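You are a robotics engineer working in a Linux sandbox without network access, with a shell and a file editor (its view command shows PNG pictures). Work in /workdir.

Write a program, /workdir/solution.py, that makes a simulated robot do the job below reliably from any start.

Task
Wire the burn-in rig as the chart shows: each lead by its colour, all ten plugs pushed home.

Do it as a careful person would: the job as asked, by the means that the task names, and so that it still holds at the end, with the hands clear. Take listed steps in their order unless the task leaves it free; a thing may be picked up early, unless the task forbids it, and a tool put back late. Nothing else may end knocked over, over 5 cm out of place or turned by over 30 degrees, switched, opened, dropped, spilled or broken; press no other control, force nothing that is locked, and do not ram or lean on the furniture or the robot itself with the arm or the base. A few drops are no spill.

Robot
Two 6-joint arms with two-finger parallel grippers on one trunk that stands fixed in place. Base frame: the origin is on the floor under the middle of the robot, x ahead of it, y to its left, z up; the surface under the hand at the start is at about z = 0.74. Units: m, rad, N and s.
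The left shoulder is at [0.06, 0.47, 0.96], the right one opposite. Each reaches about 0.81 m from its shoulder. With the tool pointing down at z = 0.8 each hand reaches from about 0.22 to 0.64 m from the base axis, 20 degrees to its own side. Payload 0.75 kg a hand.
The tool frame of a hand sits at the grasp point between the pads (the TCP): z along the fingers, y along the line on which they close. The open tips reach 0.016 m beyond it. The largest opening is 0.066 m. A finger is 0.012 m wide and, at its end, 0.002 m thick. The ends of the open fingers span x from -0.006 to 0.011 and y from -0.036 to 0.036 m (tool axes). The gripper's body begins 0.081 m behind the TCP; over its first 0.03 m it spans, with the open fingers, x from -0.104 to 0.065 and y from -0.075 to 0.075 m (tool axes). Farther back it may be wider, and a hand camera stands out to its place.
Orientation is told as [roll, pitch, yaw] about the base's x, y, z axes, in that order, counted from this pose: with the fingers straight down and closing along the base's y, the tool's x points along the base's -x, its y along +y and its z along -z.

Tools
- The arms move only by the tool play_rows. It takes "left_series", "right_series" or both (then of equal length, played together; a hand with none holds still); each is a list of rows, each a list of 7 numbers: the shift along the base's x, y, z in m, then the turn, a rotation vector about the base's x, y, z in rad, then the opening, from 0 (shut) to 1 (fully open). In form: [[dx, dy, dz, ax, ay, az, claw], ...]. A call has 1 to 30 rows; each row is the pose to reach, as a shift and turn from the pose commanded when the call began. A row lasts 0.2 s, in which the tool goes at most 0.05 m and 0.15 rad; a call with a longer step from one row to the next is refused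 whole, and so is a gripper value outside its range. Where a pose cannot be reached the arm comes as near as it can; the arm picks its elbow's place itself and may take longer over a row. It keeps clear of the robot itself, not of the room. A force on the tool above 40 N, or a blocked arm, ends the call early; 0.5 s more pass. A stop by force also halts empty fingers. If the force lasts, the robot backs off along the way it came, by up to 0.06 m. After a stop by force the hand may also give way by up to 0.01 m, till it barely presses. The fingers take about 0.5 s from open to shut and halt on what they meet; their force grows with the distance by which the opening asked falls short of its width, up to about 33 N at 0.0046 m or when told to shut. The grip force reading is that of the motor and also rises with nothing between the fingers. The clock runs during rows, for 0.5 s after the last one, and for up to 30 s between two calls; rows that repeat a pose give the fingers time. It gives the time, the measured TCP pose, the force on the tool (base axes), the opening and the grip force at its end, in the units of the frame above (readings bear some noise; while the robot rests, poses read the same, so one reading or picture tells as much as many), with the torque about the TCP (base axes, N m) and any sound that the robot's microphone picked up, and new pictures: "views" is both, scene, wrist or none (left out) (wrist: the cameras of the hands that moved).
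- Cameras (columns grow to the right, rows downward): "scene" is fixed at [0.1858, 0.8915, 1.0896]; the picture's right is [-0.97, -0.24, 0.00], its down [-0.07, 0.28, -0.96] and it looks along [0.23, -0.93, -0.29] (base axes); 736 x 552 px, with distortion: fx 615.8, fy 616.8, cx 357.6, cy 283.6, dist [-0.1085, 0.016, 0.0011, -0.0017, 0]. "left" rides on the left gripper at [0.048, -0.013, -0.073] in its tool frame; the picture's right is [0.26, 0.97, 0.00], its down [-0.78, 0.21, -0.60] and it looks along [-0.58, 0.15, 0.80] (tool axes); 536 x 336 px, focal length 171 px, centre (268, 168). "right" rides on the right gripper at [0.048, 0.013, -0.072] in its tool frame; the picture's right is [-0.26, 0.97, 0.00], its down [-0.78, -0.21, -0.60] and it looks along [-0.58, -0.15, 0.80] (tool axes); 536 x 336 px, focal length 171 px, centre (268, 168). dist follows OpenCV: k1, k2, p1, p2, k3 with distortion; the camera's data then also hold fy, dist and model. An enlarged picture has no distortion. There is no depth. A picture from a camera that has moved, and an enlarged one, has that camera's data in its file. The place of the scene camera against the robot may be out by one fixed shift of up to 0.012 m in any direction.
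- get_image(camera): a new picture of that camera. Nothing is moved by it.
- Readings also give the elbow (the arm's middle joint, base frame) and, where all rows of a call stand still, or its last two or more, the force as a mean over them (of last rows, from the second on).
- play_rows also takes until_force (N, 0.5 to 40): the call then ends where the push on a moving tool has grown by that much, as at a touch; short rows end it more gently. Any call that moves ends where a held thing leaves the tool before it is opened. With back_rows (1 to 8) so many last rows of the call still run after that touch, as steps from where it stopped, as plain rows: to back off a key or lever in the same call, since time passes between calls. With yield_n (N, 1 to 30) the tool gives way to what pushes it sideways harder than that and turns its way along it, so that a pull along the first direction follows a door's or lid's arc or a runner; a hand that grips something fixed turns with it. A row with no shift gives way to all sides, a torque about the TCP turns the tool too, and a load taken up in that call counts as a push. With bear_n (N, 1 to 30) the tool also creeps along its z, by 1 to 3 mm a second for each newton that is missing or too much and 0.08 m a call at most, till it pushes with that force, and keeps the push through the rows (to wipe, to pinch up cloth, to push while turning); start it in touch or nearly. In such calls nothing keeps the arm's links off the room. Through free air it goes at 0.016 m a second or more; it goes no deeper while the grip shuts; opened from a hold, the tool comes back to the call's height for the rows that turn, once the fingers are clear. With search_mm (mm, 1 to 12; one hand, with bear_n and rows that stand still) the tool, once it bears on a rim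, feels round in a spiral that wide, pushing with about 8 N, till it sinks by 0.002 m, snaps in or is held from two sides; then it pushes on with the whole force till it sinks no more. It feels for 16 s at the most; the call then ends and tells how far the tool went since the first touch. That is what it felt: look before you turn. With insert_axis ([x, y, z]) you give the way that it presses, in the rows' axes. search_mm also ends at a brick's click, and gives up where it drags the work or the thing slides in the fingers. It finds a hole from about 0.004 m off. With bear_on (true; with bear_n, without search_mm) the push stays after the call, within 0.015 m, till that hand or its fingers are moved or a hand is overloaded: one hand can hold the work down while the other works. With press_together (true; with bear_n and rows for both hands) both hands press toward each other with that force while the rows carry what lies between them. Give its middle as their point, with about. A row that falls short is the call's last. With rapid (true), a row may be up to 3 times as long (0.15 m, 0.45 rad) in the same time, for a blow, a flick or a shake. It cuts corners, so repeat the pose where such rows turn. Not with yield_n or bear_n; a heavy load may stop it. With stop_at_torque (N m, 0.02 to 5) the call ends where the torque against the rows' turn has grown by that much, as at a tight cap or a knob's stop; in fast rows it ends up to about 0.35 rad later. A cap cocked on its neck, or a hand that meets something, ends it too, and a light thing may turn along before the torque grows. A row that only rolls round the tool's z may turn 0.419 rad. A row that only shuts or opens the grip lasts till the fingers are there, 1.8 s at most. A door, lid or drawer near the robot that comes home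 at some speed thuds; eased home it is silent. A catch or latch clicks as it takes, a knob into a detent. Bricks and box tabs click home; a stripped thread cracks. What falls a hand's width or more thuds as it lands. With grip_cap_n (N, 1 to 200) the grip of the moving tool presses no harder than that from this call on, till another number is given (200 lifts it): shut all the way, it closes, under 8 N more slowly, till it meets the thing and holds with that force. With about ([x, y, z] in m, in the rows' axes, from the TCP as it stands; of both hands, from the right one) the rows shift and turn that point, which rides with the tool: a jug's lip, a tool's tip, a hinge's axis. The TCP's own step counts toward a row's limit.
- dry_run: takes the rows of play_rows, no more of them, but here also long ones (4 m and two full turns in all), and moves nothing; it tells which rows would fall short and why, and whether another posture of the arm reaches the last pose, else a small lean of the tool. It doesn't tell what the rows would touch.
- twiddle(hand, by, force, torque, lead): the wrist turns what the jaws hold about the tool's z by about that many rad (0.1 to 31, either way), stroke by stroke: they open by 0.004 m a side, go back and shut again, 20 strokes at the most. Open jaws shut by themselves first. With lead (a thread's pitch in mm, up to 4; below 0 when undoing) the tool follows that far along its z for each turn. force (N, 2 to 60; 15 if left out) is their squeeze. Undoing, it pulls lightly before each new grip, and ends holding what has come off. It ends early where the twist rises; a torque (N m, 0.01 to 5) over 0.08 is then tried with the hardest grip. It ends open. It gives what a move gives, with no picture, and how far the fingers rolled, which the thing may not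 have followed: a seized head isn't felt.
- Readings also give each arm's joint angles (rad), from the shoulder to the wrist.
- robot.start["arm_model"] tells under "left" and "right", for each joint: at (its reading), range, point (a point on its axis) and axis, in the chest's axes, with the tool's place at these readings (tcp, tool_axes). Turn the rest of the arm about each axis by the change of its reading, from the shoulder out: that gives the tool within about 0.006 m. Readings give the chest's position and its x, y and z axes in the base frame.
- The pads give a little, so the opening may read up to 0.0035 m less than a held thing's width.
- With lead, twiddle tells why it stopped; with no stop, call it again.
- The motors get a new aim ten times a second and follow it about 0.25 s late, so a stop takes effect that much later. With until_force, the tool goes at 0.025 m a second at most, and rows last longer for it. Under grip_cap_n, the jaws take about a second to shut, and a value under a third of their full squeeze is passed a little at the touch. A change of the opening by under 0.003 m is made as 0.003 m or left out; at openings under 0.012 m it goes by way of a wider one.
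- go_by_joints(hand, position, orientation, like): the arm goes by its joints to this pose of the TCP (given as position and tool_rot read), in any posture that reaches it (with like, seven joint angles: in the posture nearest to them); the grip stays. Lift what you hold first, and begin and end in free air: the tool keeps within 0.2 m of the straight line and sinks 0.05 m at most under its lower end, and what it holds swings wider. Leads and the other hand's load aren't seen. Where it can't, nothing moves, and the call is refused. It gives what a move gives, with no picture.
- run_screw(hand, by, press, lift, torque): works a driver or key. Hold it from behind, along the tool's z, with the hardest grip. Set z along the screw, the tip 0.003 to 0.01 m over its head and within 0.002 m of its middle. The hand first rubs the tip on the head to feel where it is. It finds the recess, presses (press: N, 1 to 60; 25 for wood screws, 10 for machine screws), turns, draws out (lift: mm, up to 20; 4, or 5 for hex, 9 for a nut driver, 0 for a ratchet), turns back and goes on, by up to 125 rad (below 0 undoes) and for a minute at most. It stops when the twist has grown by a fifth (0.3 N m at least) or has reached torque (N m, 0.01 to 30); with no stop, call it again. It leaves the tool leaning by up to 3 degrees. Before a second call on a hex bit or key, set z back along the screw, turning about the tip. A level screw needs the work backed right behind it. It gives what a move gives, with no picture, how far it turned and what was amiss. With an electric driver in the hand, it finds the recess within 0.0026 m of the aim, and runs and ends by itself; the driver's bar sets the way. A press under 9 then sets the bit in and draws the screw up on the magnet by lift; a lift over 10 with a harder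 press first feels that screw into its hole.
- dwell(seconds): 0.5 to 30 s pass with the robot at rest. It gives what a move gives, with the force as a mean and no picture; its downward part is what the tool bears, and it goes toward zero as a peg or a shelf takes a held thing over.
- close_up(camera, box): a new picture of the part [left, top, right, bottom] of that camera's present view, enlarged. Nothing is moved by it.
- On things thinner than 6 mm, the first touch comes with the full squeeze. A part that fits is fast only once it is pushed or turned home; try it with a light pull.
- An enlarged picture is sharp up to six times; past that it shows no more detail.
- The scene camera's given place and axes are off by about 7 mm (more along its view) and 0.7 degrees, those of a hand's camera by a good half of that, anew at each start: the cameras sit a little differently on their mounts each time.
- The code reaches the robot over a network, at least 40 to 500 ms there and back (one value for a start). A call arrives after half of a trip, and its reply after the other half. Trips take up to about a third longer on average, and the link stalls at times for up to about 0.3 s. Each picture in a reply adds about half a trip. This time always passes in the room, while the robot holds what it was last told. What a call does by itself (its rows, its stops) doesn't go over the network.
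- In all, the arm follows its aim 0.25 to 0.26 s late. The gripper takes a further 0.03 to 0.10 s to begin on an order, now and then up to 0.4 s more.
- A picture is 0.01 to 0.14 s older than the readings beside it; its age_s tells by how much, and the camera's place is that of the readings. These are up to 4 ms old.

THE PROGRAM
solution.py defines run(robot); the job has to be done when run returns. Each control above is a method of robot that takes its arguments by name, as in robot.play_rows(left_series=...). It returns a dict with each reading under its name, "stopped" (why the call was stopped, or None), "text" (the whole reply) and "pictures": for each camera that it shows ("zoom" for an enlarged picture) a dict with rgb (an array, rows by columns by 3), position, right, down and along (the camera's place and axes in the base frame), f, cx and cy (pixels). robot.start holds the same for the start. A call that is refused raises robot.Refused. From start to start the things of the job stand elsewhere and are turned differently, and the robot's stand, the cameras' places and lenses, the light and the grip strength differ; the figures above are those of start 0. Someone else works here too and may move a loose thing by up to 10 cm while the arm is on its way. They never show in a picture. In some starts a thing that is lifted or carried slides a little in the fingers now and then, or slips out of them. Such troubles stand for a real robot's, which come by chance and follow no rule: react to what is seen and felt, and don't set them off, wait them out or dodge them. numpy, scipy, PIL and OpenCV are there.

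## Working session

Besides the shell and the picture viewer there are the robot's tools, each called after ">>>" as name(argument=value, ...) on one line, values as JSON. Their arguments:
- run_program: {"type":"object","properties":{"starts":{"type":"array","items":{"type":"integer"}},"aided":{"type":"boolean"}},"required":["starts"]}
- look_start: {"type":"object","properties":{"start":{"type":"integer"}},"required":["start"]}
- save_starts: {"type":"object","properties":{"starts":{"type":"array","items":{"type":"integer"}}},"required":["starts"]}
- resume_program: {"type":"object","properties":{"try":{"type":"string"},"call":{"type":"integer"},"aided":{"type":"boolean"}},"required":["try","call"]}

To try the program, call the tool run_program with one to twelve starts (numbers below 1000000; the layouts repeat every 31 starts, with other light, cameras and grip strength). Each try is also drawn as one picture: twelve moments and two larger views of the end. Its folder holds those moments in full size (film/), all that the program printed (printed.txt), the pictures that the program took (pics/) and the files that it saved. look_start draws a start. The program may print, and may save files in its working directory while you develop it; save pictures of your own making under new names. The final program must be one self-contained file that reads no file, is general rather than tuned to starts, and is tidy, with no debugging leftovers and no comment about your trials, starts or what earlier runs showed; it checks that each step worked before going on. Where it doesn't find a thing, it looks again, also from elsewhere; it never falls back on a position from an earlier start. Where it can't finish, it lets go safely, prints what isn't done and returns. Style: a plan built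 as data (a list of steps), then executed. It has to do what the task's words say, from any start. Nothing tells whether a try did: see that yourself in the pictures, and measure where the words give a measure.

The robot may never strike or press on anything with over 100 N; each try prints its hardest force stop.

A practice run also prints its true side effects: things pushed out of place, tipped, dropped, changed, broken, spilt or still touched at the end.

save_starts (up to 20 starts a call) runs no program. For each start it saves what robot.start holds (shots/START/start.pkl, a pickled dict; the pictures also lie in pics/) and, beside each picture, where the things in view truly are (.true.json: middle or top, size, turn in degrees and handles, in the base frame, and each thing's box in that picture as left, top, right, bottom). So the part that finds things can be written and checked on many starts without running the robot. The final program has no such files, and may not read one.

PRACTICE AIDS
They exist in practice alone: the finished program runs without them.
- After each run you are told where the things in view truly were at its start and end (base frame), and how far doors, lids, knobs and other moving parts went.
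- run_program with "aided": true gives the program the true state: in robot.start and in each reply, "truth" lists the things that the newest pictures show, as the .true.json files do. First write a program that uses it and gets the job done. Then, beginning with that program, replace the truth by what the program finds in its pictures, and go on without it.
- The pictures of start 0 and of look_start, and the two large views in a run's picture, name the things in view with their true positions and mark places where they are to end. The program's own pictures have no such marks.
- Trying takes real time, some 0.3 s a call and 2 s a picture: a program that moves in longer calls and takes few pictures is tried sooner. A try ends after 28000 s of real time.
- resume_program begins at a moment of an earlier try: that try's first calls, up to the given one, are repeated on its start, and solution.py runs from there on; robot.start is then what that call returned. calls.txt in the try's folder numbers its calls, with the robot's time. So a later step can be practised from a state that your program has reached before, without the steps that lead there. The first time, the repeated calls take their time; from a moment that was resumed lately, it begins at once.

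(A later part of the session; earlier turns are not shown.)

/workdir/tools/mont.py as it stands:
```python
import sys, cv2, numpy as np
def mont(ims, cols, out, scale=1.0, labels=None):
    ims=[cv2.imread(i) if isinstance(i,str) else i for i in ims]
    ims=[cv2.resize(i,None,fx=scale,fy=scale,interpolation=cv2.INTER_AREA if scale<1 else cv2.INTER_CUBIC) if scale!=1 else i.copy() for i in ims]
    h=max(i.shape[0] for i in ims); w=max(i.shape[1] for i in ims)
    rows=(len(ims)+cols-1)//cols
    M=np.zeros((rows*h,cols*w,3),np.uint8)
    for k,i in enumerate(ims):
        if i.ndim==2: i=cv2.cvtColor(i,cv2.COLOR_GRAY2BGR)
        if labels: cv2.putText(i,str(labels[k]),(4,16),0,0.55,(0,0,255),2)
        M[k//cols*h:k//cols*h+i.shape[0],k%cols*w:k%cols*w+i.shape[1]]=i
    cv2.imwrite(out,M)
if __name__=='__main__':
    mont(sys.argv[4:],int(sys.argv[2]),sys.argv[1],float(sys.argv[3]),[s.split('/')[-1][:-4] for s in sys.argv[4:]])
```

View /workdir/runs/004_start0/film.png

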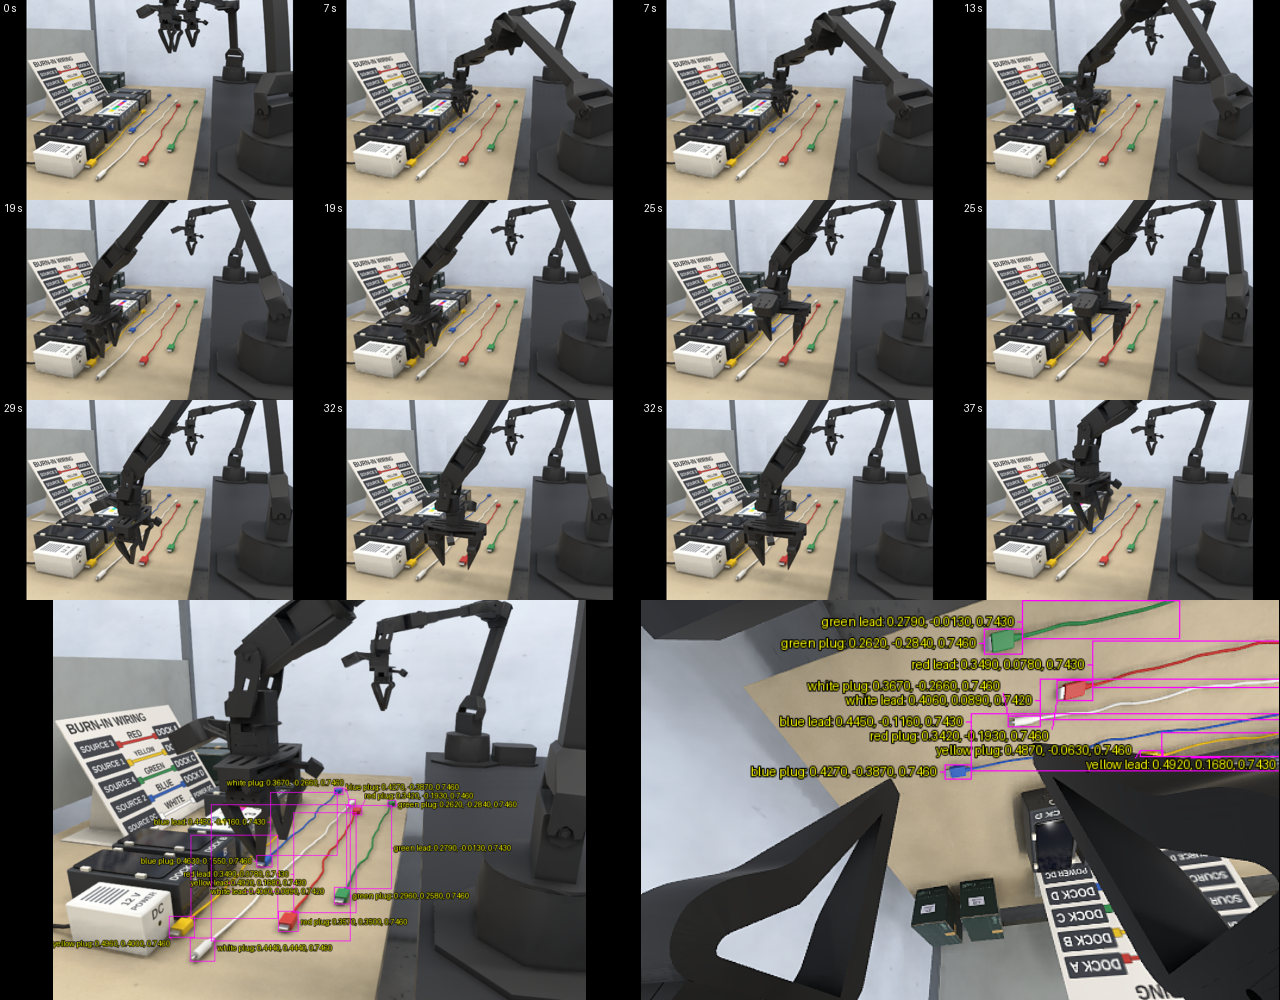

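```bash
cd /workdir; P=runs/004_start0/pics; python3 tools/mont.py v/a.png 3 1.2 $P/002_left.png $P/003_left.png $P/008_left.png $P/009_left.png $P/014_left.png $P/015_left.png $P/020_left.png $P/021_left.png $P/022_left.png; python3 tools/mont.py v/b.png 3 0.8 $P/*zoom.png; cat $P/005_zoom.json; echo; cat $P/006_zoom.json; python3 -c "
import cv2,glob
for f in sorted(glob.glob('$P/*zoom.png')): print(f,cv2.imread(f).shape)"; grep -A12 -B3 -i "enlarg\|zoom" runs/004_start0/printed.txt | head -40
```

```text
{"position": [0.4061, 0.0404, 0.8598], "right": [-0.2596, 0.9658, 0.0014], "down": [0.7758, 0.2077, 0.5959], "along": [0.5751, 0.1558, -0.8031], "f": 508.5, "cx": 202.5, "cy": 174.0, "age_s": 0.041}
{"position": [0.4062, 0.0404, 0.8598], "right": [-0.2596, 0.9657, 0.0013], "down": [0.7757, 0.2077, 0.596], "along": [0.5752, 0.1558, -0.8031], "f": 1017.0, "cx": 166.8, "cy": 168.0, "age_s": 0.019}runs/004_start0/pics/005_zoom.png (336, 536, 3)
runs/004_start0/pics/006_zoom.png (336, 536, 3)
runs/004_start0/pics/011_zoom.png (336, 536, 3)
runs/004_start0/pics/012_zoom.png (336, 536, 3)
runs/004_start0/pics/017_zoom.png (336, 536, 3)
runs/004_start0/pics/018_zoom.png (336, 536, 3)
runs/004_start0/pics/023_zoom.png (336, 536, 3)
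```

View /workdir/v/a.png

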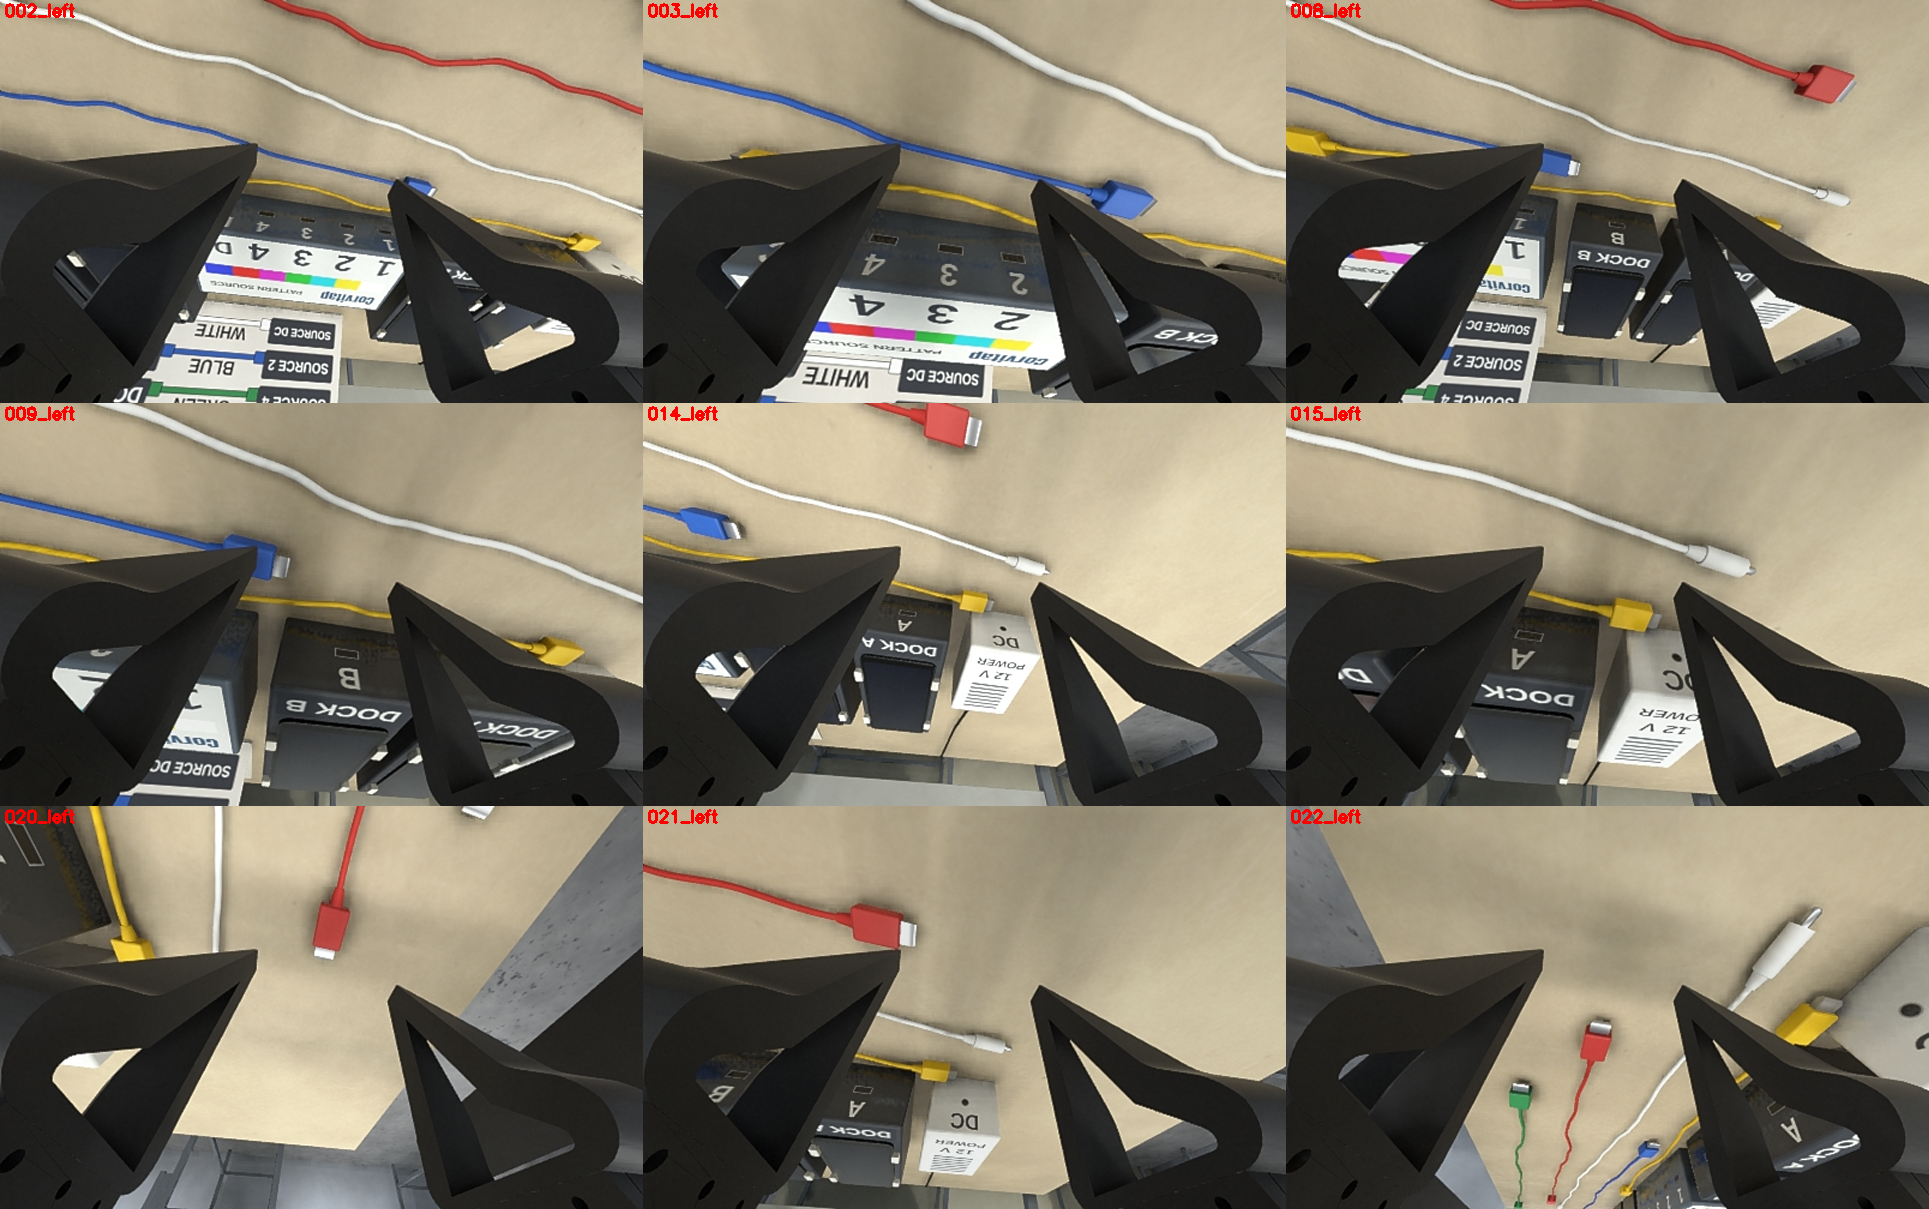

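View /workdir/v/b.png

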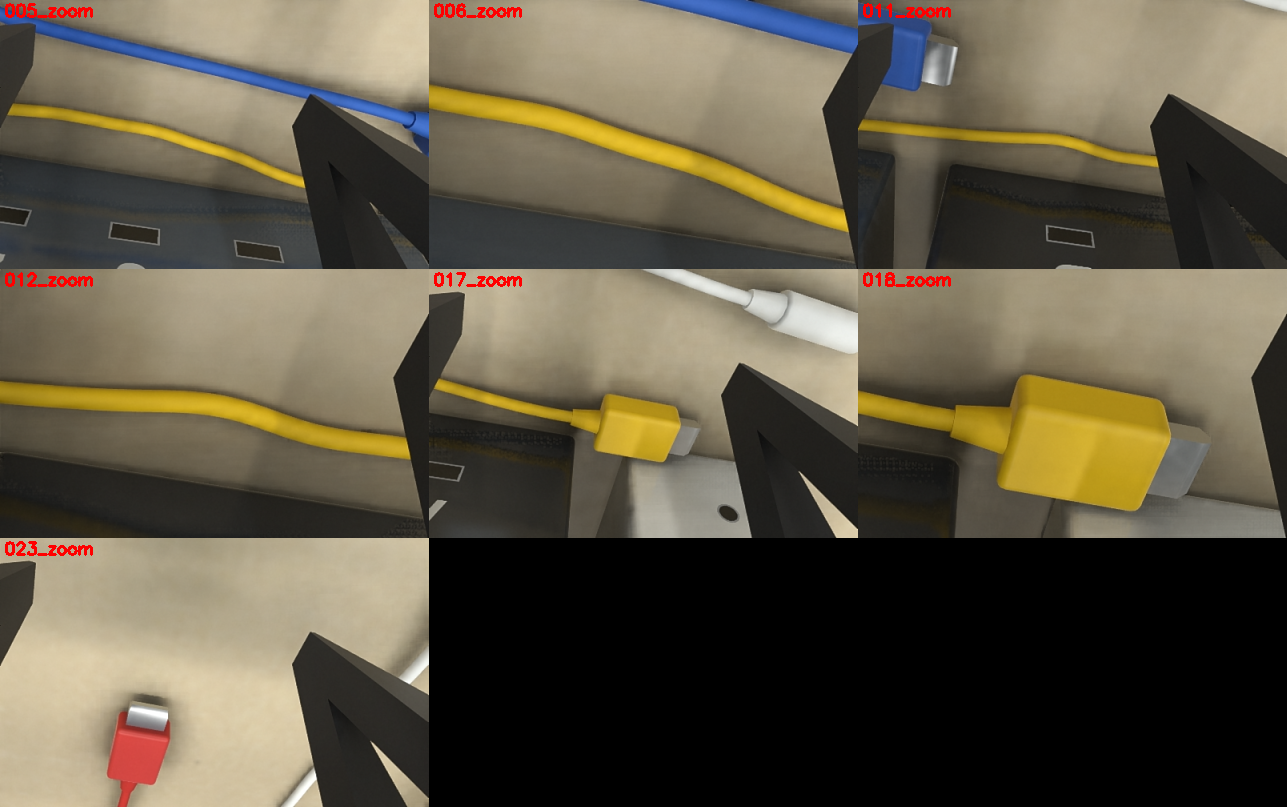

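```bash
cd /workdir; cat > tools/geo.py <<'E'
import numpy as np, json, cv2
def cam(f): 
    c=json.load(open(f)); return c
def ray(c,u,v):
    if 'dist' in c:
        K=np.array([[c['f'],0,c['cx']],[0,c['fy'],c['cy']],[0,0,1]])
        x,y=cv2.undistortPoints(np.array([[[u,v]]],float),K,np.array(c['dist'],float))[0,0]
    else: x,y=(u-c['cx'])/c['f'],(v-c['cy'])/c['f']
    return np.array(c['position']),x*np.array(c['right'])+y*np.array(c['down'])+np.array(c['along'])
def onz(c,u,v,z):
    o,d=ray(c,u,v); return o+d*(z-o[2])/d[2]
def tri(rs):
    A=np.zeros((3,3));b=np.zeros(3)
    for o,d in rs:
        d=d/np.linalg.norm(d);M=np.eye(3)-np.outer(d,d);A+=M;b+=M@o
    p=np.linalg.solve(A,b)
    return p,[round(float(np.linalg.norm(np.cross(p-o,d/np.linalg.norm(d)))),4) for o,d in rs]
def proj(c,P):
    q=(np.atleast_2d(P)-np.array(c['position']))@np.array([c['right'],c['down'],c['along']]).T
    return np.c_[q[:,0]/q[:,2]*c['f']+c['cx'],q[:,1]/q[:,2]*c['f']+c['cy']]
E
python3 -c "
import sys; sys.path.insert(0,'tools')
from geo import *
np.set_printoptions(precision=4,suppress=True)
P='runs/004_start0/pics/'
def r(n,u,v,col,row): return ray(cam(P+n+'_left.json'),(u-643*col)/1.2,(v-403*row)/1.2)
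print('A',tri([r('014',907,613,1,1),r('015',1529,635,2,1),r('021',863,1090,1,2),r('022',1777,1109,2,2)]))
print('A',tri([r('014',907,613,1,1),r('015',1529,635,2,1),r('021',863,1090,1,2)]))
print('DC',tri([r('014',1003,628,1,1),r('015',1677,657,2,1),r('021',965,1102,1,2)]))
print('B',tri([r('008',1620,224,2,0),r('009',346,653,0,1),r('021',738,1073,1,2)]))
print('4',tri([r('002',266,214,0,0),r('003',884,240,1,0)]))
print('3',tri([r('002',307,219,0,0),r('003',950,249,1,0)]))
print('2',tri([r('002',348,224,0,0),r('003',1013,257,1,0)]))
print('yellow', tri([r('014',976,601,1,1),r('015',1632,614,2,1),r('021',936,1071,1,2)]))
print('white', tri([r('014',1030,565,1,1),r('015',1724,561,2,1),r('021',990,1044,1,2)]))
print('red', tri([r('014',948,425,1,1),r('020',332,925,0,2),r('021',877,927,1,2),r('022',1595,1048,2,2)]))
"

```

```text
A (array([0.5109, 0.344 , 0.7696]), [0.0022, 0.0034, 0.0028, 0.0031])
A (array([0.5086, 0.3438, 0.7703]), [0.0009, 0.0028, 0.0035])
DC (array([0.505 , 0.4459, 0.7678]), [0.0015, 0.0014, 0.0018])
B (array([0.5102, 0.2383, 0.7678]), [0.0039, 0.0035, 0.0035])
4 (array([0.5006, 0.0199, 0.7808]), [0.0008, 0.0008])
3 (array([0.4998, 0.0583, 0.7788]), [0.0015, 0.0015])
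2 (array([0.5058, 0.1035, 0.7694]), [0.0023, 0.0023])
yellow (array([0.4926, 0.4109, 0.7459]), [0.0017, 0.0028, 0.0018])
white (array([0.4371, 0.4509, 0.7468]), [0.0015, 0.0019, 0.0026])
red (array([0.3568, 0.3509, 0.7518]), [0.0013, 0.0042, 0.002, 0.0046])
```

```bash
cd /workdir; cat > tools/base0.py <<'E'
import numpy as np, pickle, time, os
from scipy.spatial.transform import Rotation as Ro
np.set_printoptions(precision=4,suppress=True,linewidth=200)
R0=np.diag([-1.,1,-1])
def rpy(r): return Ro.from_euler('xyz',r).as_matrix()@R0
LOG=[]
class A:
    def __init__(s,robot,h):
        s.r=robot; s.h=h; s.p=np.array(robot.start[h+'_position']); s.R=rpy(robot.start[h+'_tool_rot']); s.g=1; s.o=robot.start
    def go(s,p=None,R=None,g=None,step=0.04,hold=2,tag='',**k):
        if g is not None: s.g=g
        p=s.p if p is None else np.array(p,float); R=s.R if R is None else R
        d=p-s.p; w=Ro.from_matrix(R@s.R.T).as_rotvec()
        n=int(max(1,np.ceil(np.linalg.norm(d)/step),np.ceil(np.linalg.norm(w)/0.14)))
        rows=[[*(d*(i+1)/n),*(w*(i+1)/n),s.g] for i in range(n)]
        rows=[[float(x) for x in r] for r in rows]
        o=s.r.play_rows(**{s.h+'_series':rows+rows[-1:]*hold},**k)
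        s.p=p; s.R=R; s.o=o
        s.show(o,tag)
        return o
    def show(s,o,tag=''):
        h=s.h
        extra=[l for l in o['text'].split('\n') if not l.startswith(('left_','right_','time','chest','left joints','right joints'))]
        print(tag,h[0],'t',o['time'],'cmd',s.p,'pos',o[h+'_position'],'rot',o[h+'_tool_rot'],'F',o.get(h+'_mean force',o[h+'_wrist_force']),'M',o[h+'_moment'],'gap',o[h+'_finger_gap'],o[h+'_finger_force'],'stop',o['stopped'],extra)
        LOG.append(dict(o,hand=h,cmd_p=s.p.copy(),cmd_R=s.R.copy(),tag=tag))
    def zoom(s,box,tag='',camera=None):
        o=s.r.close_up(camera=camera or s.h,box=box); LOG.append(dict(o,hand=s.h,tag=tag,zoom=box)); return o
def save(): pickle.dump(LOG,open('log.pkl','wb'))
E
cat tools/base0.py > solution.py; cat >> solution.py <<'E'
def run(robot):
    print(os.getcwd())
    L=A(robot,'left'); Rr=A(robot,'right')
    Rr.go([0.3,-0.35,1.0],rpy([0,0,0]))
    L.go([0.46,0.344,0.86],rpy([0,0,0]),g=0,views='wrist')
    L.go([0.48,0.344,0.785],views='both')
    for x in np.arange(0.49,0.57,0.005):
        o=L.go([x,0.344,0.785],tag='push')
        if o['stopped']: break
    L.go(views='both')
    L.go([0.48,0.344,0.785],views='both')
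    L.go([0.46,0.344,0.86])
    L.go([0.46,0.08,0.86],rpy([0,-0.5,0]),views='wrist')
    L.go([0.48,0.08,0.785],views='both')
    for x in np.arange(0.49,0.57,0.005):
        o=L.go([x,0.08,0.785],tag='push')
        if o['stopped']: break
    L.go(views='both')
    L.go([0.48,0.08,0.785],views='both')
    L.go([0.46,0.08,0.86])
    # dead band
    for i in range(8): L.go(L.p+[0,0.001,0],tag='dy')
    for i in range(8): L.go(L.p+[0,-0.001,0],tag='dy')
    for i in range(8): L.go(L.p+[0,0,0.002],tag='dz')
    for i in range(8): L.go(L.p+[0,0,-0.002],tag='dz')
    for i in range(3): 
        o=robot.dwell(seconds=2); L.show(o,'dwell')
    save()
E
```

```text
(no output)
```

>>> run_program(starts=[0])

```text
start 0: the program ran to its end; ended at 97 s after 66 calls; force stops 2, the hardest at 40 N; side effects: none; picture: runs/005_start0/film.png
truly, at the start (base frame, m): red lead middle [0.349, 0.078, 0.743]; red plug middle [0.357, 0.35, 0.746], turned -1.0 degrees; red plug middle [0.342, -0.193, 0.746], turned 179.0 degrees; yellow lead middle [0.492, 0.168, 0.743]; yellow plug middle [0.496, 0.4, 0.746], turned -1.0 degrees; yellow plug middle [0.487, -0.063, 0.746], turned 179.0 degrees; green lead middle [0.279, -0.013, 0.743]; green plug middle [0.296, 0.258, 0.746], turned -4.0 degrees; green plug middle [0.262, -0.284, 0.746], turned 176.0 degrees; blue lead middle [0.445, -0.116, 0.743]; blue plug middle [0.463, 0.155, 0.746], turned -4.0 degrees; blue plug middle [0.427, -0.387, 0.746], turned 176.0 degrees; white lead middle [0.406, 0.089, 0.742]; white plug middle [0.444, 0.444, 0.746], turned -6.0 degrees; white plug middle [0.367, -0.266, 0.746], turned 174.0 degrees
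truly, at the end (base frame, m): red lead middle [0.349, 0.078, 0.743]; red plug middle [0.357, 0.35, 0.746], turned -1.0 degrees; red plug middle [0.342, -0.193, 0.746], turned 179.0 degrees; yellow lead middle [0.492, 0.168, 0.743]; yellow plug middle [0.496, 0.4, 0.746], turned -1.0 degrees; yellow plug middle [0.487, -0.063, 0.746], turned 179.0 degrees; green lead middle [0.279, -0.013, 0.743]; green plug middle [0.296, 0.258, 0.746], turned -4.0 degrees; green plug middle [0.262, -0.284, 0.746], turned 176.0 degrees; blue lead middle [0.445, -0.116, 0.743]; blue plug middle [0.463, 0.155, 0.746], turned -4.0 degrees; blue plug middle [0.427, -0.387, 0.746], turned 176.0 degrees; white lead middle [0.406, 0.089, 0.742]; white plug middle [0.444, 0.444, 0.746], turned -6.0 degrees; white plug middle [0.367, -0.266, 0.746], turned 174.0 degrees; wiring chart middle [0.849, -0.057, 0.873], turned -91.0 degrees
019] F [-0.95, 1.29, -2.42] M [-0.04, -0.05, 0.03] gap 0.0 25.9 stop None ['stops so far: 2, the hardest at 40 N']
dz l t 78.2 cmd [0.46  0.08  0.876] pos [0.4133, 0.0801, 0.8677] rot [0.056, -0.407, -0.021] F [-0.16, 0.35, -2.93] M [-0.03, -0.05, 0.06] gap 0.0 25.2 stop None ['stops so far: 2, the hardest at 40 N']
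dz l t 79.5 cmd [0.46  0.08  0.874] pos [0.4133, 0.0796, 0.8682] rot [0.052, -0.407, -0.021] F [0.42, -0.57, -1.78] M [0.07, -0.01, 0.02] gap 0.0 26.0 stop None ['stops so far: 2, the hardest at 40 N']
dz l t 80.8 cmd [0.46  0.08  0.872] pos [0.4137, 0.079, 0.8687] rot [0.051, -0.409, -0.021] F [-0.28, 0.3, -1.51] M [0.07, 0.03, 0.01] gap 0.0 25.6 stop None ['stops so far: 2, the hardest at 40 N']
dz l t 82.2 cmd [0.46 0.08 0.87] pos [0.4139, 0.078, 0.8688] rot [0.045, -0.41, -0.021] F [1.15, -1.06, -0.48] M [0.04, 0.05, 0.01] gap 0.0 25.5 stop None ['stops so far: 2, the hardest at 40 N']
dz l t 83.5 cmd [0.46  0.08  0.868] pos [0.4144, 0.0769, 0.8692] rot [0.039, -0.413, -0.019] F [1.13, -1.1, -0.44] M [0.03, 0.05, -0.02] gap 0.0 25.4 stop None ['stops so far: 2, the hardest at 40 N']
dz l t 84.8 cmd [0.46  0.08  0.866] pos [0.4146, 0.076, 0.869] rot [0.035, -0.417, -0.019] F [1.46, -2.48, 0.77] M [0.06, 0.08, -0.04] gap 0.0 25.4 stop None ['stops so far: 2, the hardest at 40 N']
dz l t 86.1 cmd [0.46  0.08  0.864] pos [0.4149, 0.0756, 0.869] rot [0.031, -0.419, -0.018] F [0.64, -0.52, 1.09] M [0.03, 0.07, -0.01] gap 0.0 25.9 stop None ['stops so far: 2, the hardest at 40 N']
dz l t 87.4 cmd [0.46  0.08  0.862] pos [0.4152, 0.0755, 0.8686] rot [0.03, -0.421, -0.016] F [1.18, -1.33, 1.51] M [0.07, 0.11, 0.01] gap 0.0 25.5 stop None ['stops so far: 2, the hardest at 40 N']
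dz l t 88.7 cmd [0.46 0.08 0.86] pos [0.4154, 0.0752, 0.8684] rot [0.026, -0.422, -0.016] F [0.21, -0.48, 1.97] M [0.0, 0.06, 0.02] gap 0.0 25.7 stop None ['stops so far: 2, the hardest at 40 N']
dwell l t 91.4 cmd [0.46 0.08 0.86] pos [0.4152, 0.0753, 0.868] rot [0.028, -0.42, -0.016] F [0.24, -0.06, 1.68] M [0.06, 0.08, 0.03] gap 0.0 25.7 stop None ['stops so far: 2, the hardest at 40 N']
dwell l t 94.1 cmd [0.46 0.08 0.86] pos [0.415, 0.0754, 0.8672] rot [0.03, -0.42, -0.016] F [-0.09, 0.05, 1.68] M [0.08, 0.08, 0.0] gap 0.0 25.5 stop None ['stops so far: 2, the hardest at 40 N']
dwell l t 96.8 cmd [0.46 0.08 0.86] pos [0.4149, 0.0756, 0.8668] rot [0.03, -0.42, -0.017] F [0.13, 0.09, 1.52] M [0.06, 0.04, 0.0] gap 0.0 25.4 stop None ['stops so far: 2, the hardest at 40 N']
```

```bash
cd /workdir; cut -c1-250 runs/005_start0/printed.txt | head -58
```

```text
/workdir/runs/005_start0
 r t 2.5 cmd [ 0.3  -0.35  1.  ] pos [0.2985, -0.35, 1.0038] rot [0.005, 0.007, -0.002] F [3.41, 2.46, 1.26] M [-0.07, 0.01, -0.07] gap 0.0659 0.1 stop None []
 l t 5.2 cmd [0.46  0.344 0.86 ] pos [0.4577, 0.345, 0.8638] rot [-0.012, 0.003, 0.005] F [-0.19, 0.01, 1.97] M [0.04, 0.07, 0.01] gap 0.0 25.7 stop None []
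 l t 6.8 cmd [0.48  0.344 0.785] pos [0.4733, 0.3434, 0.7857] rot [-0.012, 0.005, -0.002] F [-3.97, 0.75, 1.16] M [0.06, 0.07, -0.04] gap 0.0 25.6 stop None []
push l t 8.3 cmd [0.49  0.344 0.785] pos [0.4826, 0.3433, 0.7856] rot [-0.012, 0.005, -0.002] F [-4.87, 0.76, 1.42] M [0.01, -0.08, 0.03] gap 0.0 25.8 stop None []
push l t 9.6 cmd [0.495 0.344 0.785] pos [0.4877, 0.3435, 0.7859] rot [-0.012, 0.005, -0.002] F [-4.96, 1.3, 1.46] M [0.02, -0.06, 0.01] gap 0.0 25.8 stop None []
push l t 10.9 cmd [0.5   0.344 0.785] pos [0.4929, 0.3434, 0.786] rot [-0.012, 0.005, 0.0] F [-4.95, 0.92, 1.41] M [0.05, -0.07, 0.03] gap 0.0 25.8 stop None []
push l t 12.3 cmd [0.505 0.344 0.785] pos [0.4943, 0.3431, 0.7861] rot [-0.011, 0.018, 0.0] F [-10.62, 1.74, 5.3] M [0.11, -0.24, 0.13] gap 0.0 25.6 stop None []
push l t 13.6 cmd [0.51  0.344 0.785] pos [0.4943, 0.3431, 0.7862] rot [-0.007, 0.035, 0.002] F [-19.87, 3.94, 10.66] M [0.06, -0.52, 0.23] gap 0.0 25.9 stop None []
push l t 14.9 cmd [0.515 0.344 0.785] pos [0.4943, 0.3431, 0.7863] rot [-0.005, 0.051, 0.004] F [-27.5, 5.43, 15.37] M [0.07, -0.75, 0.37] gap 0.0 25.2 stop None []
push l t 16.1 cmd [0.52  0.344 0.785] pos [0.4934, 0.3394, 0.7867] rot [-0.002, 0.067, -0.002] F [-34.11, 7.26, 18.9] M [-0.04, 0.0, 0.0] gap 0.0 0.1 stop stopped in row 3 (left hand): the force on the tool passed its limit at 40 N (the readings are 
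 l t 17.4 cmd [0.52  0.344 0.785] pos [0.4935, 0.3395, 0.7866] rot [-0.002, 0.065, -0.002] F [1.01, -1.25, 2.18] M [0.03, -0.01, 0.01] gap 0.0 0.1 stop None ['stops so far: 1, the hardest at 40 N']
 l t 19.1 cmd [0.48  0.344 0.785] pos [0.4544, 0.3446, 0.7827] rot [0.005, 0.07, 0.005] F [5.52, -1.33, -2.35] M [0.05, 0.07, -0.06] gap 0.0 0.0 stop None ['stops so far: 1, the hardest at 40 N']
 l t 20.9 cmd [0.46  0.344 0.86 ] pos [0.4368, 0.3434, 0.8588] rot [0.0, 0.068, 0.008] F [5.36, -1.29, -1.29] M [0.05, -0.07, -0.01] gap 0.0 0.1 stop None ['stops so far: 1, the hardest at 40 N']
 l t 23.4 cmd [0.46 0.08 0.86] pos [0.4347, 0.0824, 0.8599] rot [0.014, -0.441, -0.013] F [-3.62, 4.69, 0.73] M [-0.05, 0.02, -0.04] gap 0.0 0.0 stop None ['stops so far: 1, the hardest at 40 N']
 l t 25.0 cmd [0.48  0.08  0.785] pos [0.4537, 0.0836, 0.7855] rot [0.016, -0.44, -0.012] F [-3.86, 4.64, 1.82] M [0.07, 0.07, 0.01] gap 0.0 0.0 stop None ['stops so far: 1, the hardest at 40 N']
push l t 26.5 cmd [0.49  0.08  0.785] pos [0.4638, 0.0815, 0.7856] rot [0.011, -0.444, -0.007] F [-3.74, 4.67, 1.44] M [-0.02, -0.03, 0.02] gap 0.0 0.1 stop None ['stops so far: 1, the hardest at 40 N']
push l t 27.8 cmd [0.495 0.08  0.785] pos [0.4687, 0.0816, 0.7852] rot [0.011, -0.444, -0.007] F [-4.73, 4.99, 1.49] M [-0.02, -0.05, 0.0] gap 0.0 0.0 stop None ['stops so far: 1, the hardest at 40 N']
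push l t 29.1 cmd [0.5   0.08  0.785] pos [0.4734, 0.0814, 0.7853] rot [0.011, -0.444, -0.009] F [-4.46, 5.05, 1.57] M [-0.07, -0.03, 0.0] gap 0.0 0.1 stop None ['stops so far: 1, the hardest at 40 N']
push l t 30.4 cmd [0.505 0.08  0.785] pos [0.4785, 0.0817, 0.785] rot [0.011, -0.444, -0.007] F [-4.54, 5.39, 1.3] M [-0.02, -0.05, 0.01] gap 0.0 0.0 stop None ['stops so far: 1, the hardest at 40 N']
push l t 31.8 cmd [0.51  0.08  0.785] pos [0.4835, 0.0817, 0.7854] rot [0.011, -0.444, -0.007] F [-4.56, 4.99, 1.57] M [-0.05, -0.07, 0.01] gap 0.0 0.0 stop None ['stops so far: 1, the hardest at 40 N']
push l t 33.1 cmd [0.515 0.08  0.785] pos [0.4882, 0.0809, 0.7847] rot [0.011, -0.442, -0.007] F [-4.76, 5.15, 1.37] M [-0.02, -0.08, -0.04] gap 0.0 0.0 stop None ['stops so far: 1, the hardest at 40 N']
push l t 34.4 cmd [0.52  0.08  0.785] pos [0.4935, 0.081, 0.7851] rot [0.011, -0.444, -0.007] F [-4.94, 5.32, 1.72] M [-0.03, -0.08, 0.01] gap 0.0 0.1 stop None ['stops so far: 1, the hardest at 40 N']
push l t 35.7 cmd [0.525 0.08  0.785] pos [0.4985, 0.0809, 0.7849] rot [0.011, -0.444, -0.007] F [-5.11, 5.2, 1.76] M [-0.04, -0.04, -0.01] gap 0.0 0.1 stop None ['stops so far: 1, the hardest at 40 N']
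push l t 37.0 cmd [0.53  0.08  0.785] pos [0.5011, 0.0797, 0.7848] rot [0.014, -0.438, -0.01] F [-7.59, 6.23, 3.29] M [-0.05, -0.04, 0.03] gap 0.0004 0.5 stop None ['stops so far: 1, the hardest at 40 N']
push l t 38.3 cmd [0.535 0.08  0.785] pos [0.5013, 0.0792, 0.7847] rot [0.019, -0.431, -0.014] F [-13.93, 10.87, 6.87] M [-0.02, -0.07, 0.04] gap 0.0008 2.3 stop None ['stops so far: 1, the hardest at 40 N']
push l t 39.6 cmd [0.54  0.08  0.785] pos [0.5016, 0.0784, 0.7848] rot [0.028, -0.42, -0.016] F [-21.04, 15.85, 12.02] M [-0.01, -0.04, 0.06] gap 0.0016 4.5 stop None ['stops so far: 1, the hardest at 40 N']
push l t 41.0 cmd [0.545 0.08  0.785] pos [0.5017, 0.0778, 0.7845] rot [0.035, -0.414, -0.019] F [-27.44, 20.73, 15.99] M [0.06, -0.03, 0.07] gap 0.0023 6.7 stop None ['stops so far: 1, the hardest at 40 N']
push l t 42.0 cmd [0.55  0.08  0.785] pos [0.501, 0.0761, 0.7839] rot [0.038, -0.41, -0.021] F [3.5, -3.3, 1.3] M [0.05, 0.03, 0.0] gap 0.0027 0.1 stop stopped in row 2 (left hand): the force on the tool passed its limit at 40 N (the readings are fro
 l t 43.3 cmd [0.55  0.08  0.785] pos [0.5006, 0.0766, 0.7827] rot [0.039, -0.409, -0.023] F [1.97, -2.62, -0.4] M [0.0, 0.06, -0.01] gap 0.0 25.9 stop None ['stops so far: 2, the hardest at 40 N']
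 l t 45.0 cmd [0.48  0.08  0.785] pos [0.431, 0.079, 0.7798] rot [0.049, -0.407, -0.028] F [3.82, -5.39, -3.04] M [0.05, 0.06, 0.02] gap 0.0 26.0 stop None ['stops so far: 2, the hardest at 40 N']
 l t 46.7 cmd [0.46 0.08 0.86] pos [0.4149, 0.0778, 0.8559] rot [0.043, -0.412, -0.016] F [3.6, -5.65, -2.6] M [-0.03, -0.07, 0.06] gap 0.0 25.8 stop None ['stops so far: 2, the hardest at 40 N']
dy l t 48.0 cmd [0.46  0.081 0.86 ] pos [0.4148, 0.0779, 0.856] rot [0.043, -0.412, -0.016] F [3.98, -5.2, -2.13] M [-0.07, -0.05, -0.02] gap 0.0 26.0 stop None ['stops so far: 2, the hardest at 40 N']
dy l t 49.4 cmd [0.46  0.082 0.86 ] pos [0.4139, 0.0794, 0.856] rot [0.047, -0.41, -0.019] F [3.76, -5.97, -1.77] M [0.0, 0.02, 0.04] gap 0.0 25.5 stop None ['stops so far: 2, the hardest at 40 N']
dy l t 50.7 cmd [0.46  0.083 0.86 ] pos [0.4136, 0.0797, 0.8561] rot [0.047, -0.41, -0.019] F [3.73, -5.99, -1.83] M [0.08, -0.01, 0.08] gap 0.0 26.3 stop None ['stops so far: 2, the hardest at 40 N']
dy l t 52.0 cmd [0.46  0.084 0.86 ] pos [0.4128, 0.0802, 0.8556] rot [0.046, -0.41, -0.021] F [4.34, -6.11, -1.76] M [0.03, 0.04, 0.0] gap 0.0 25.6 stop None ['stops so far: 2, the hardest at 40 N']
dy l t 53.3 cmd [0.46  0.085 0.86 ] pos [0.4124, 0.0808, 0.8557] rot [0.046, -0.41, -0.021] F [4.02, -6.15, -1.97] M [0.03, 0.0, 0.05] gap 0.0 25.6 stop None ['stops so far: 2, the hardest at 40 N']
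dy l t 54.6 cmd [0.46  0.086 0.86 ] pos [0.4122, 0.081, 0.8558] rot [0.046, -0.41, -0.023] F [3.63, -5.93, -1.82] M [0.0, 0.01, 0.12] gap 0.0 25.9 stop None ['stops so far: 2, the hardest at 40 N']
dy l t 55.9 cmd [0.46  0.087 0.86 ] pos [0.4114, 0.0821, 0.8547] rot [0.045, -0.408, -0.024] F [3.7, -6.0, -1.95] M [0.04, 0.06, 0.06] gap 0.0 26.0 stop None ['stops so far: 2, the hardest at 40 N']
dy l t 57.2 cmd [0.46  0.088 0.86 ] pos [0.4112, 0.0837, 0.8549] rot [0.045, -0.408, -0.023] F [3.54, -5.6, -1.82] M [0.03, 0.07, 0.08] gap 0.0 25.8 stop None ['stops so far: 2, the hardest at 40 N']
dy l t 58.6 cmd [0.46  0.087 0.86 ] pos [0.4112, 0.0838, 0.855] rot [0.045, -0.408, -0.023] F [2.92, -5.08, -2.04] M [0.01, 0.04, 0.06] gap 0.0 25.3 stop None ['stops so far: 2, the hardest at 40 N']
dy l t 59.9 cmd [0.46  0.086 0.86 ] pos [0.4112, 0.0842, 0.8552] rot [0.047, -0.407, -0.022] F [0.09, -0.31, -1.88] M [-0.03, 0.01, 0.02] gap 0.0 25.5 stop None ['stops so far: 2, the hardest at 40 N']
dy l t 61.2 cmd [0.46  0.085 0.86 ] pos [0.4113, 0.0842, 0.8555] rot [0.049, -0.407, -0.022] F [-1.13, 1.44, -1.94] M [-0.08, -0.01, 0.01] gap 0.0 26.0 stop None ['stops so far: 2, the hardest at 40 N']
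dy l t 62.5 cmd [0.46  0.084 0.86 ] pos [0.4118, 0.0837, 0.8568] rot [0.047, -0.408, -0.021] F [-1.25, 2.15, -1.52] M [-0.03, 0.0, 0.02] gap 0.0 25.2 stop None ['stops so far: 2, the hardest at 40 N']
dy l t 63.8 cmd [0.46  0.083 0.86 ] pos [0.4131, 0.0822, 0.8595] rot [0.043, -0.412, -0.017] F [-1.47, 2.51, -1.05] M [-0.01, -0.02, -0.01] gap 0.0 26.2 stop None ['stops so far: 2, the hardest at 40 N']
dy l t 65.1 cmd [0.46  0.082 0.86 ] pos [0.4141, 0.0813, 0.8607] rot [0.04, -0.413, -0.016] F [-2.25, 3.16, -1.19] M [-0.01, -0.07, -0.05] gap 0.0 25.8 stop None ['stops so far: 2, the hardest at 40 N']
dy l t 66.4 cmd [0.46  0.081 0.86 ] pos [0.4142, 0.0806, 0.8618] rot [0.04, -0.415, -0.014] F [-2.48, 3.89, -0.21] M [-0.04, -0.04, 0.0] gap 0.0 25.8 stop None ['stops so far: 2, the hardest at 40 N']
dy l t 67.7 cmd [0.46 0.08 0.86] pos [0.4143, 0.0803, 0.862] rot [0.04, -0.415, -0.014] F [-2.81, 3.97, -0.37] M [-0.04, -0.04, -0.04] gap 0.0 25.7 stop None ['stops so far: 2, the hardest at 40 N']
dz l t 69.0 cmd [0.46  0.08  0.862] pos [0.4139, 0.0801, 0.8629] rot [0.04, -0.415, -0.014] F [-2.43, 4.0, -0.2] M [-0.02, -0.04, -0.01] gap 0.0 25.8 stop None ['stops so far: 2, the hardest at 40 N']
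dz l t 70.4 cmd [0.46  0.08  0.864] pos [0.4137, 0.0799, 0.8637] rot [0.042, -0.414, -0.016] F [-2.09, 3.35, -0.66] M [-0.1, -0.05, 0.0] gap 0.0 26.0 stop None ['stops so far: 2, the hardest at 40 N']
dz l t 71.7 cmd [0.46  0.08  0.866] pos [0.4135, 0.0801, 0.8638] rot [0.044, -0.412, -0.016] F [-1.47, 2.45, -0.77] M [-0.05, -0.04, 0.01] gap 0.0 25.8 stop None ['stops so far: 2, the hardest at 40 N']
dz l t 73.0 cmd [0.46  0.08  0.868] pos [0.4136, 0.0798, 0.8651] rot [0.045, -0.412, -0.016] F [-1.29, 2.4, -1.15] M [-0.05, -0.07, 0.05] gap 0.0 25.6 stop None ['stops so far: 2, the hardest at 40 N']
dz l t 74.3 cmd [0.46 0.08 0.87] pos [0.4133, 0.0801, 0.8653] rot [0.049, -0.41, -0.019] F [-0.22, 0.17, -1.97] M [-0.02, -0.04, 0.06] gap 0.0 26.1 stop None ['stops so far: 2, the hardest at 40 N']
dz l t 75.6 cmd [0.46  0.08  0.872] pos [0.4135, 0.0797, 0.867] rot [0.051, -0.408, -0.021] F [-0.96, 1.36, -1.91] M [-0.04, -0.05, -0.02] gap 0.0 25.6 stop None ['stops so far: 2, the hardest at 40 N']
dz l t 76.9 cmd [0.46  0.08  0.874] pos [0.4136, 0.0799, 0.8674] rot [0.052, -0.407, -0.019] F [-0.95, 1.29, -2.42] M [-0.04, -0.05, 0.03] gap 0.0 25.9 stop None ['stops so far: 2, the hardest at 40 N']
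dz l t 78.2 cmd [0.46  0.08  0.876] pos [0.4133, 0.0801, 0.8677] rot [0.056, -0.407, -0.021] F [-0.16, 0.35, -2.93] M [-0.03, -0.05, 0.06] gap 0.0 25.2 stop None ['stops so far: 2, the hardest at 40 N']
dz l t 79.5 cmd [0.46  0.08  0.874] pos [0.4133, 0.0796, 0.8682] rot [0.052, -0.407, -0.021] F [0.42, -0.57, -1.78] M [0.07, -0.01, 0.02] gap 0.0 26.0 stop None ['stops so far: 2, the hardest at 40 N']
dz l t 80.8 cmd [0.46  0.08  0.872] pos [0.4137, 0.079, 0.8687] rot [0.051, -0.409, -0.021] F [-0.28, 0.3, -1.51] M [0.07, 0.03, 0.01] gap 0.0 25.6 stop None ['stops so far: 2, the hardest at 40 N']
```

View /workdir/runs/005_start0/film.png

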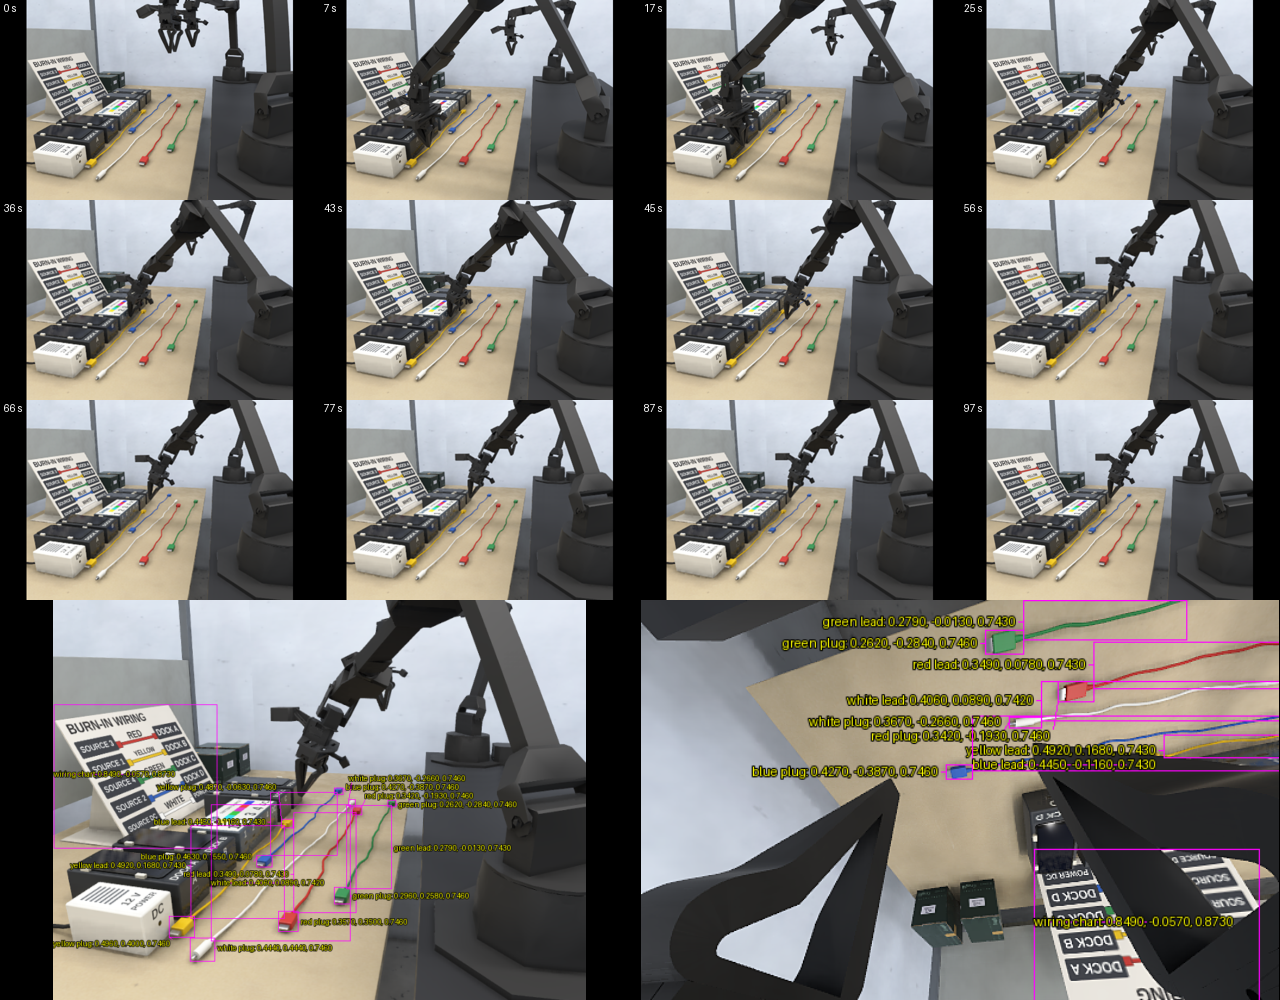

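```bash
cd /workdir; cat tools/base0.py > solution.py; cat >> solution.py <<'E'
def run(robot):
    L=A(robot,'left'); Rr=A(robot,'right')
    Rr.go([0.3,-0.35,1.0],rpy([0,0,0]))
    def look(a,pt,half):
        c=a.o['pictures'][a.h]; q=np.array([c['right'],c['down'],c['along']])@(np.array(pt)-c['position'])
        u,v=q[0]/q[2]*c['f']+c['cx'],q[1]/q[2]*c['f']+c['cy']
        hh=half*336/536
        u=np.clip(u,half,536-half); v=np.clip(v,hh,336-hh)
        a.zoom([float(u-half),float(v-hh),float(u+half),float(v+hh)])
    for y in [0.445,0.344,0.238,0.13,0.06,-0.0]:
        L.go([0.45,y+0.013,0.80],rpy([0,-0.5,0]),views='wrist')
        look(L,[0.515,y,0.768],120)
        look(L,[0.515,y,0.768],45)
        L.go([0.5,y+0.013,0.88],rpy([0,-0.5,0]),views='wrist')
        look(L,[0.56,y,0.79],120)
    L.go([0.3,0.35,1.0],rpy([0,0,0]))
    for y in [-0.02,-0.13,-0.24]:
        Rr.go([0.45,y-0.013,0.80],rpy([0,-0.5,0]),views='wrist')
        look(Rr,[0.515,y,0.768],120)
        look(Rr,[0.515,y,0.768],45)
        Rr.go([0.5,y-0.013,0.88],rpy([0,-0.5,0]),views='wrist')
        look(Rr,[0.56,y,0.79],120)
    save()
E
```

```text
(no output)
```

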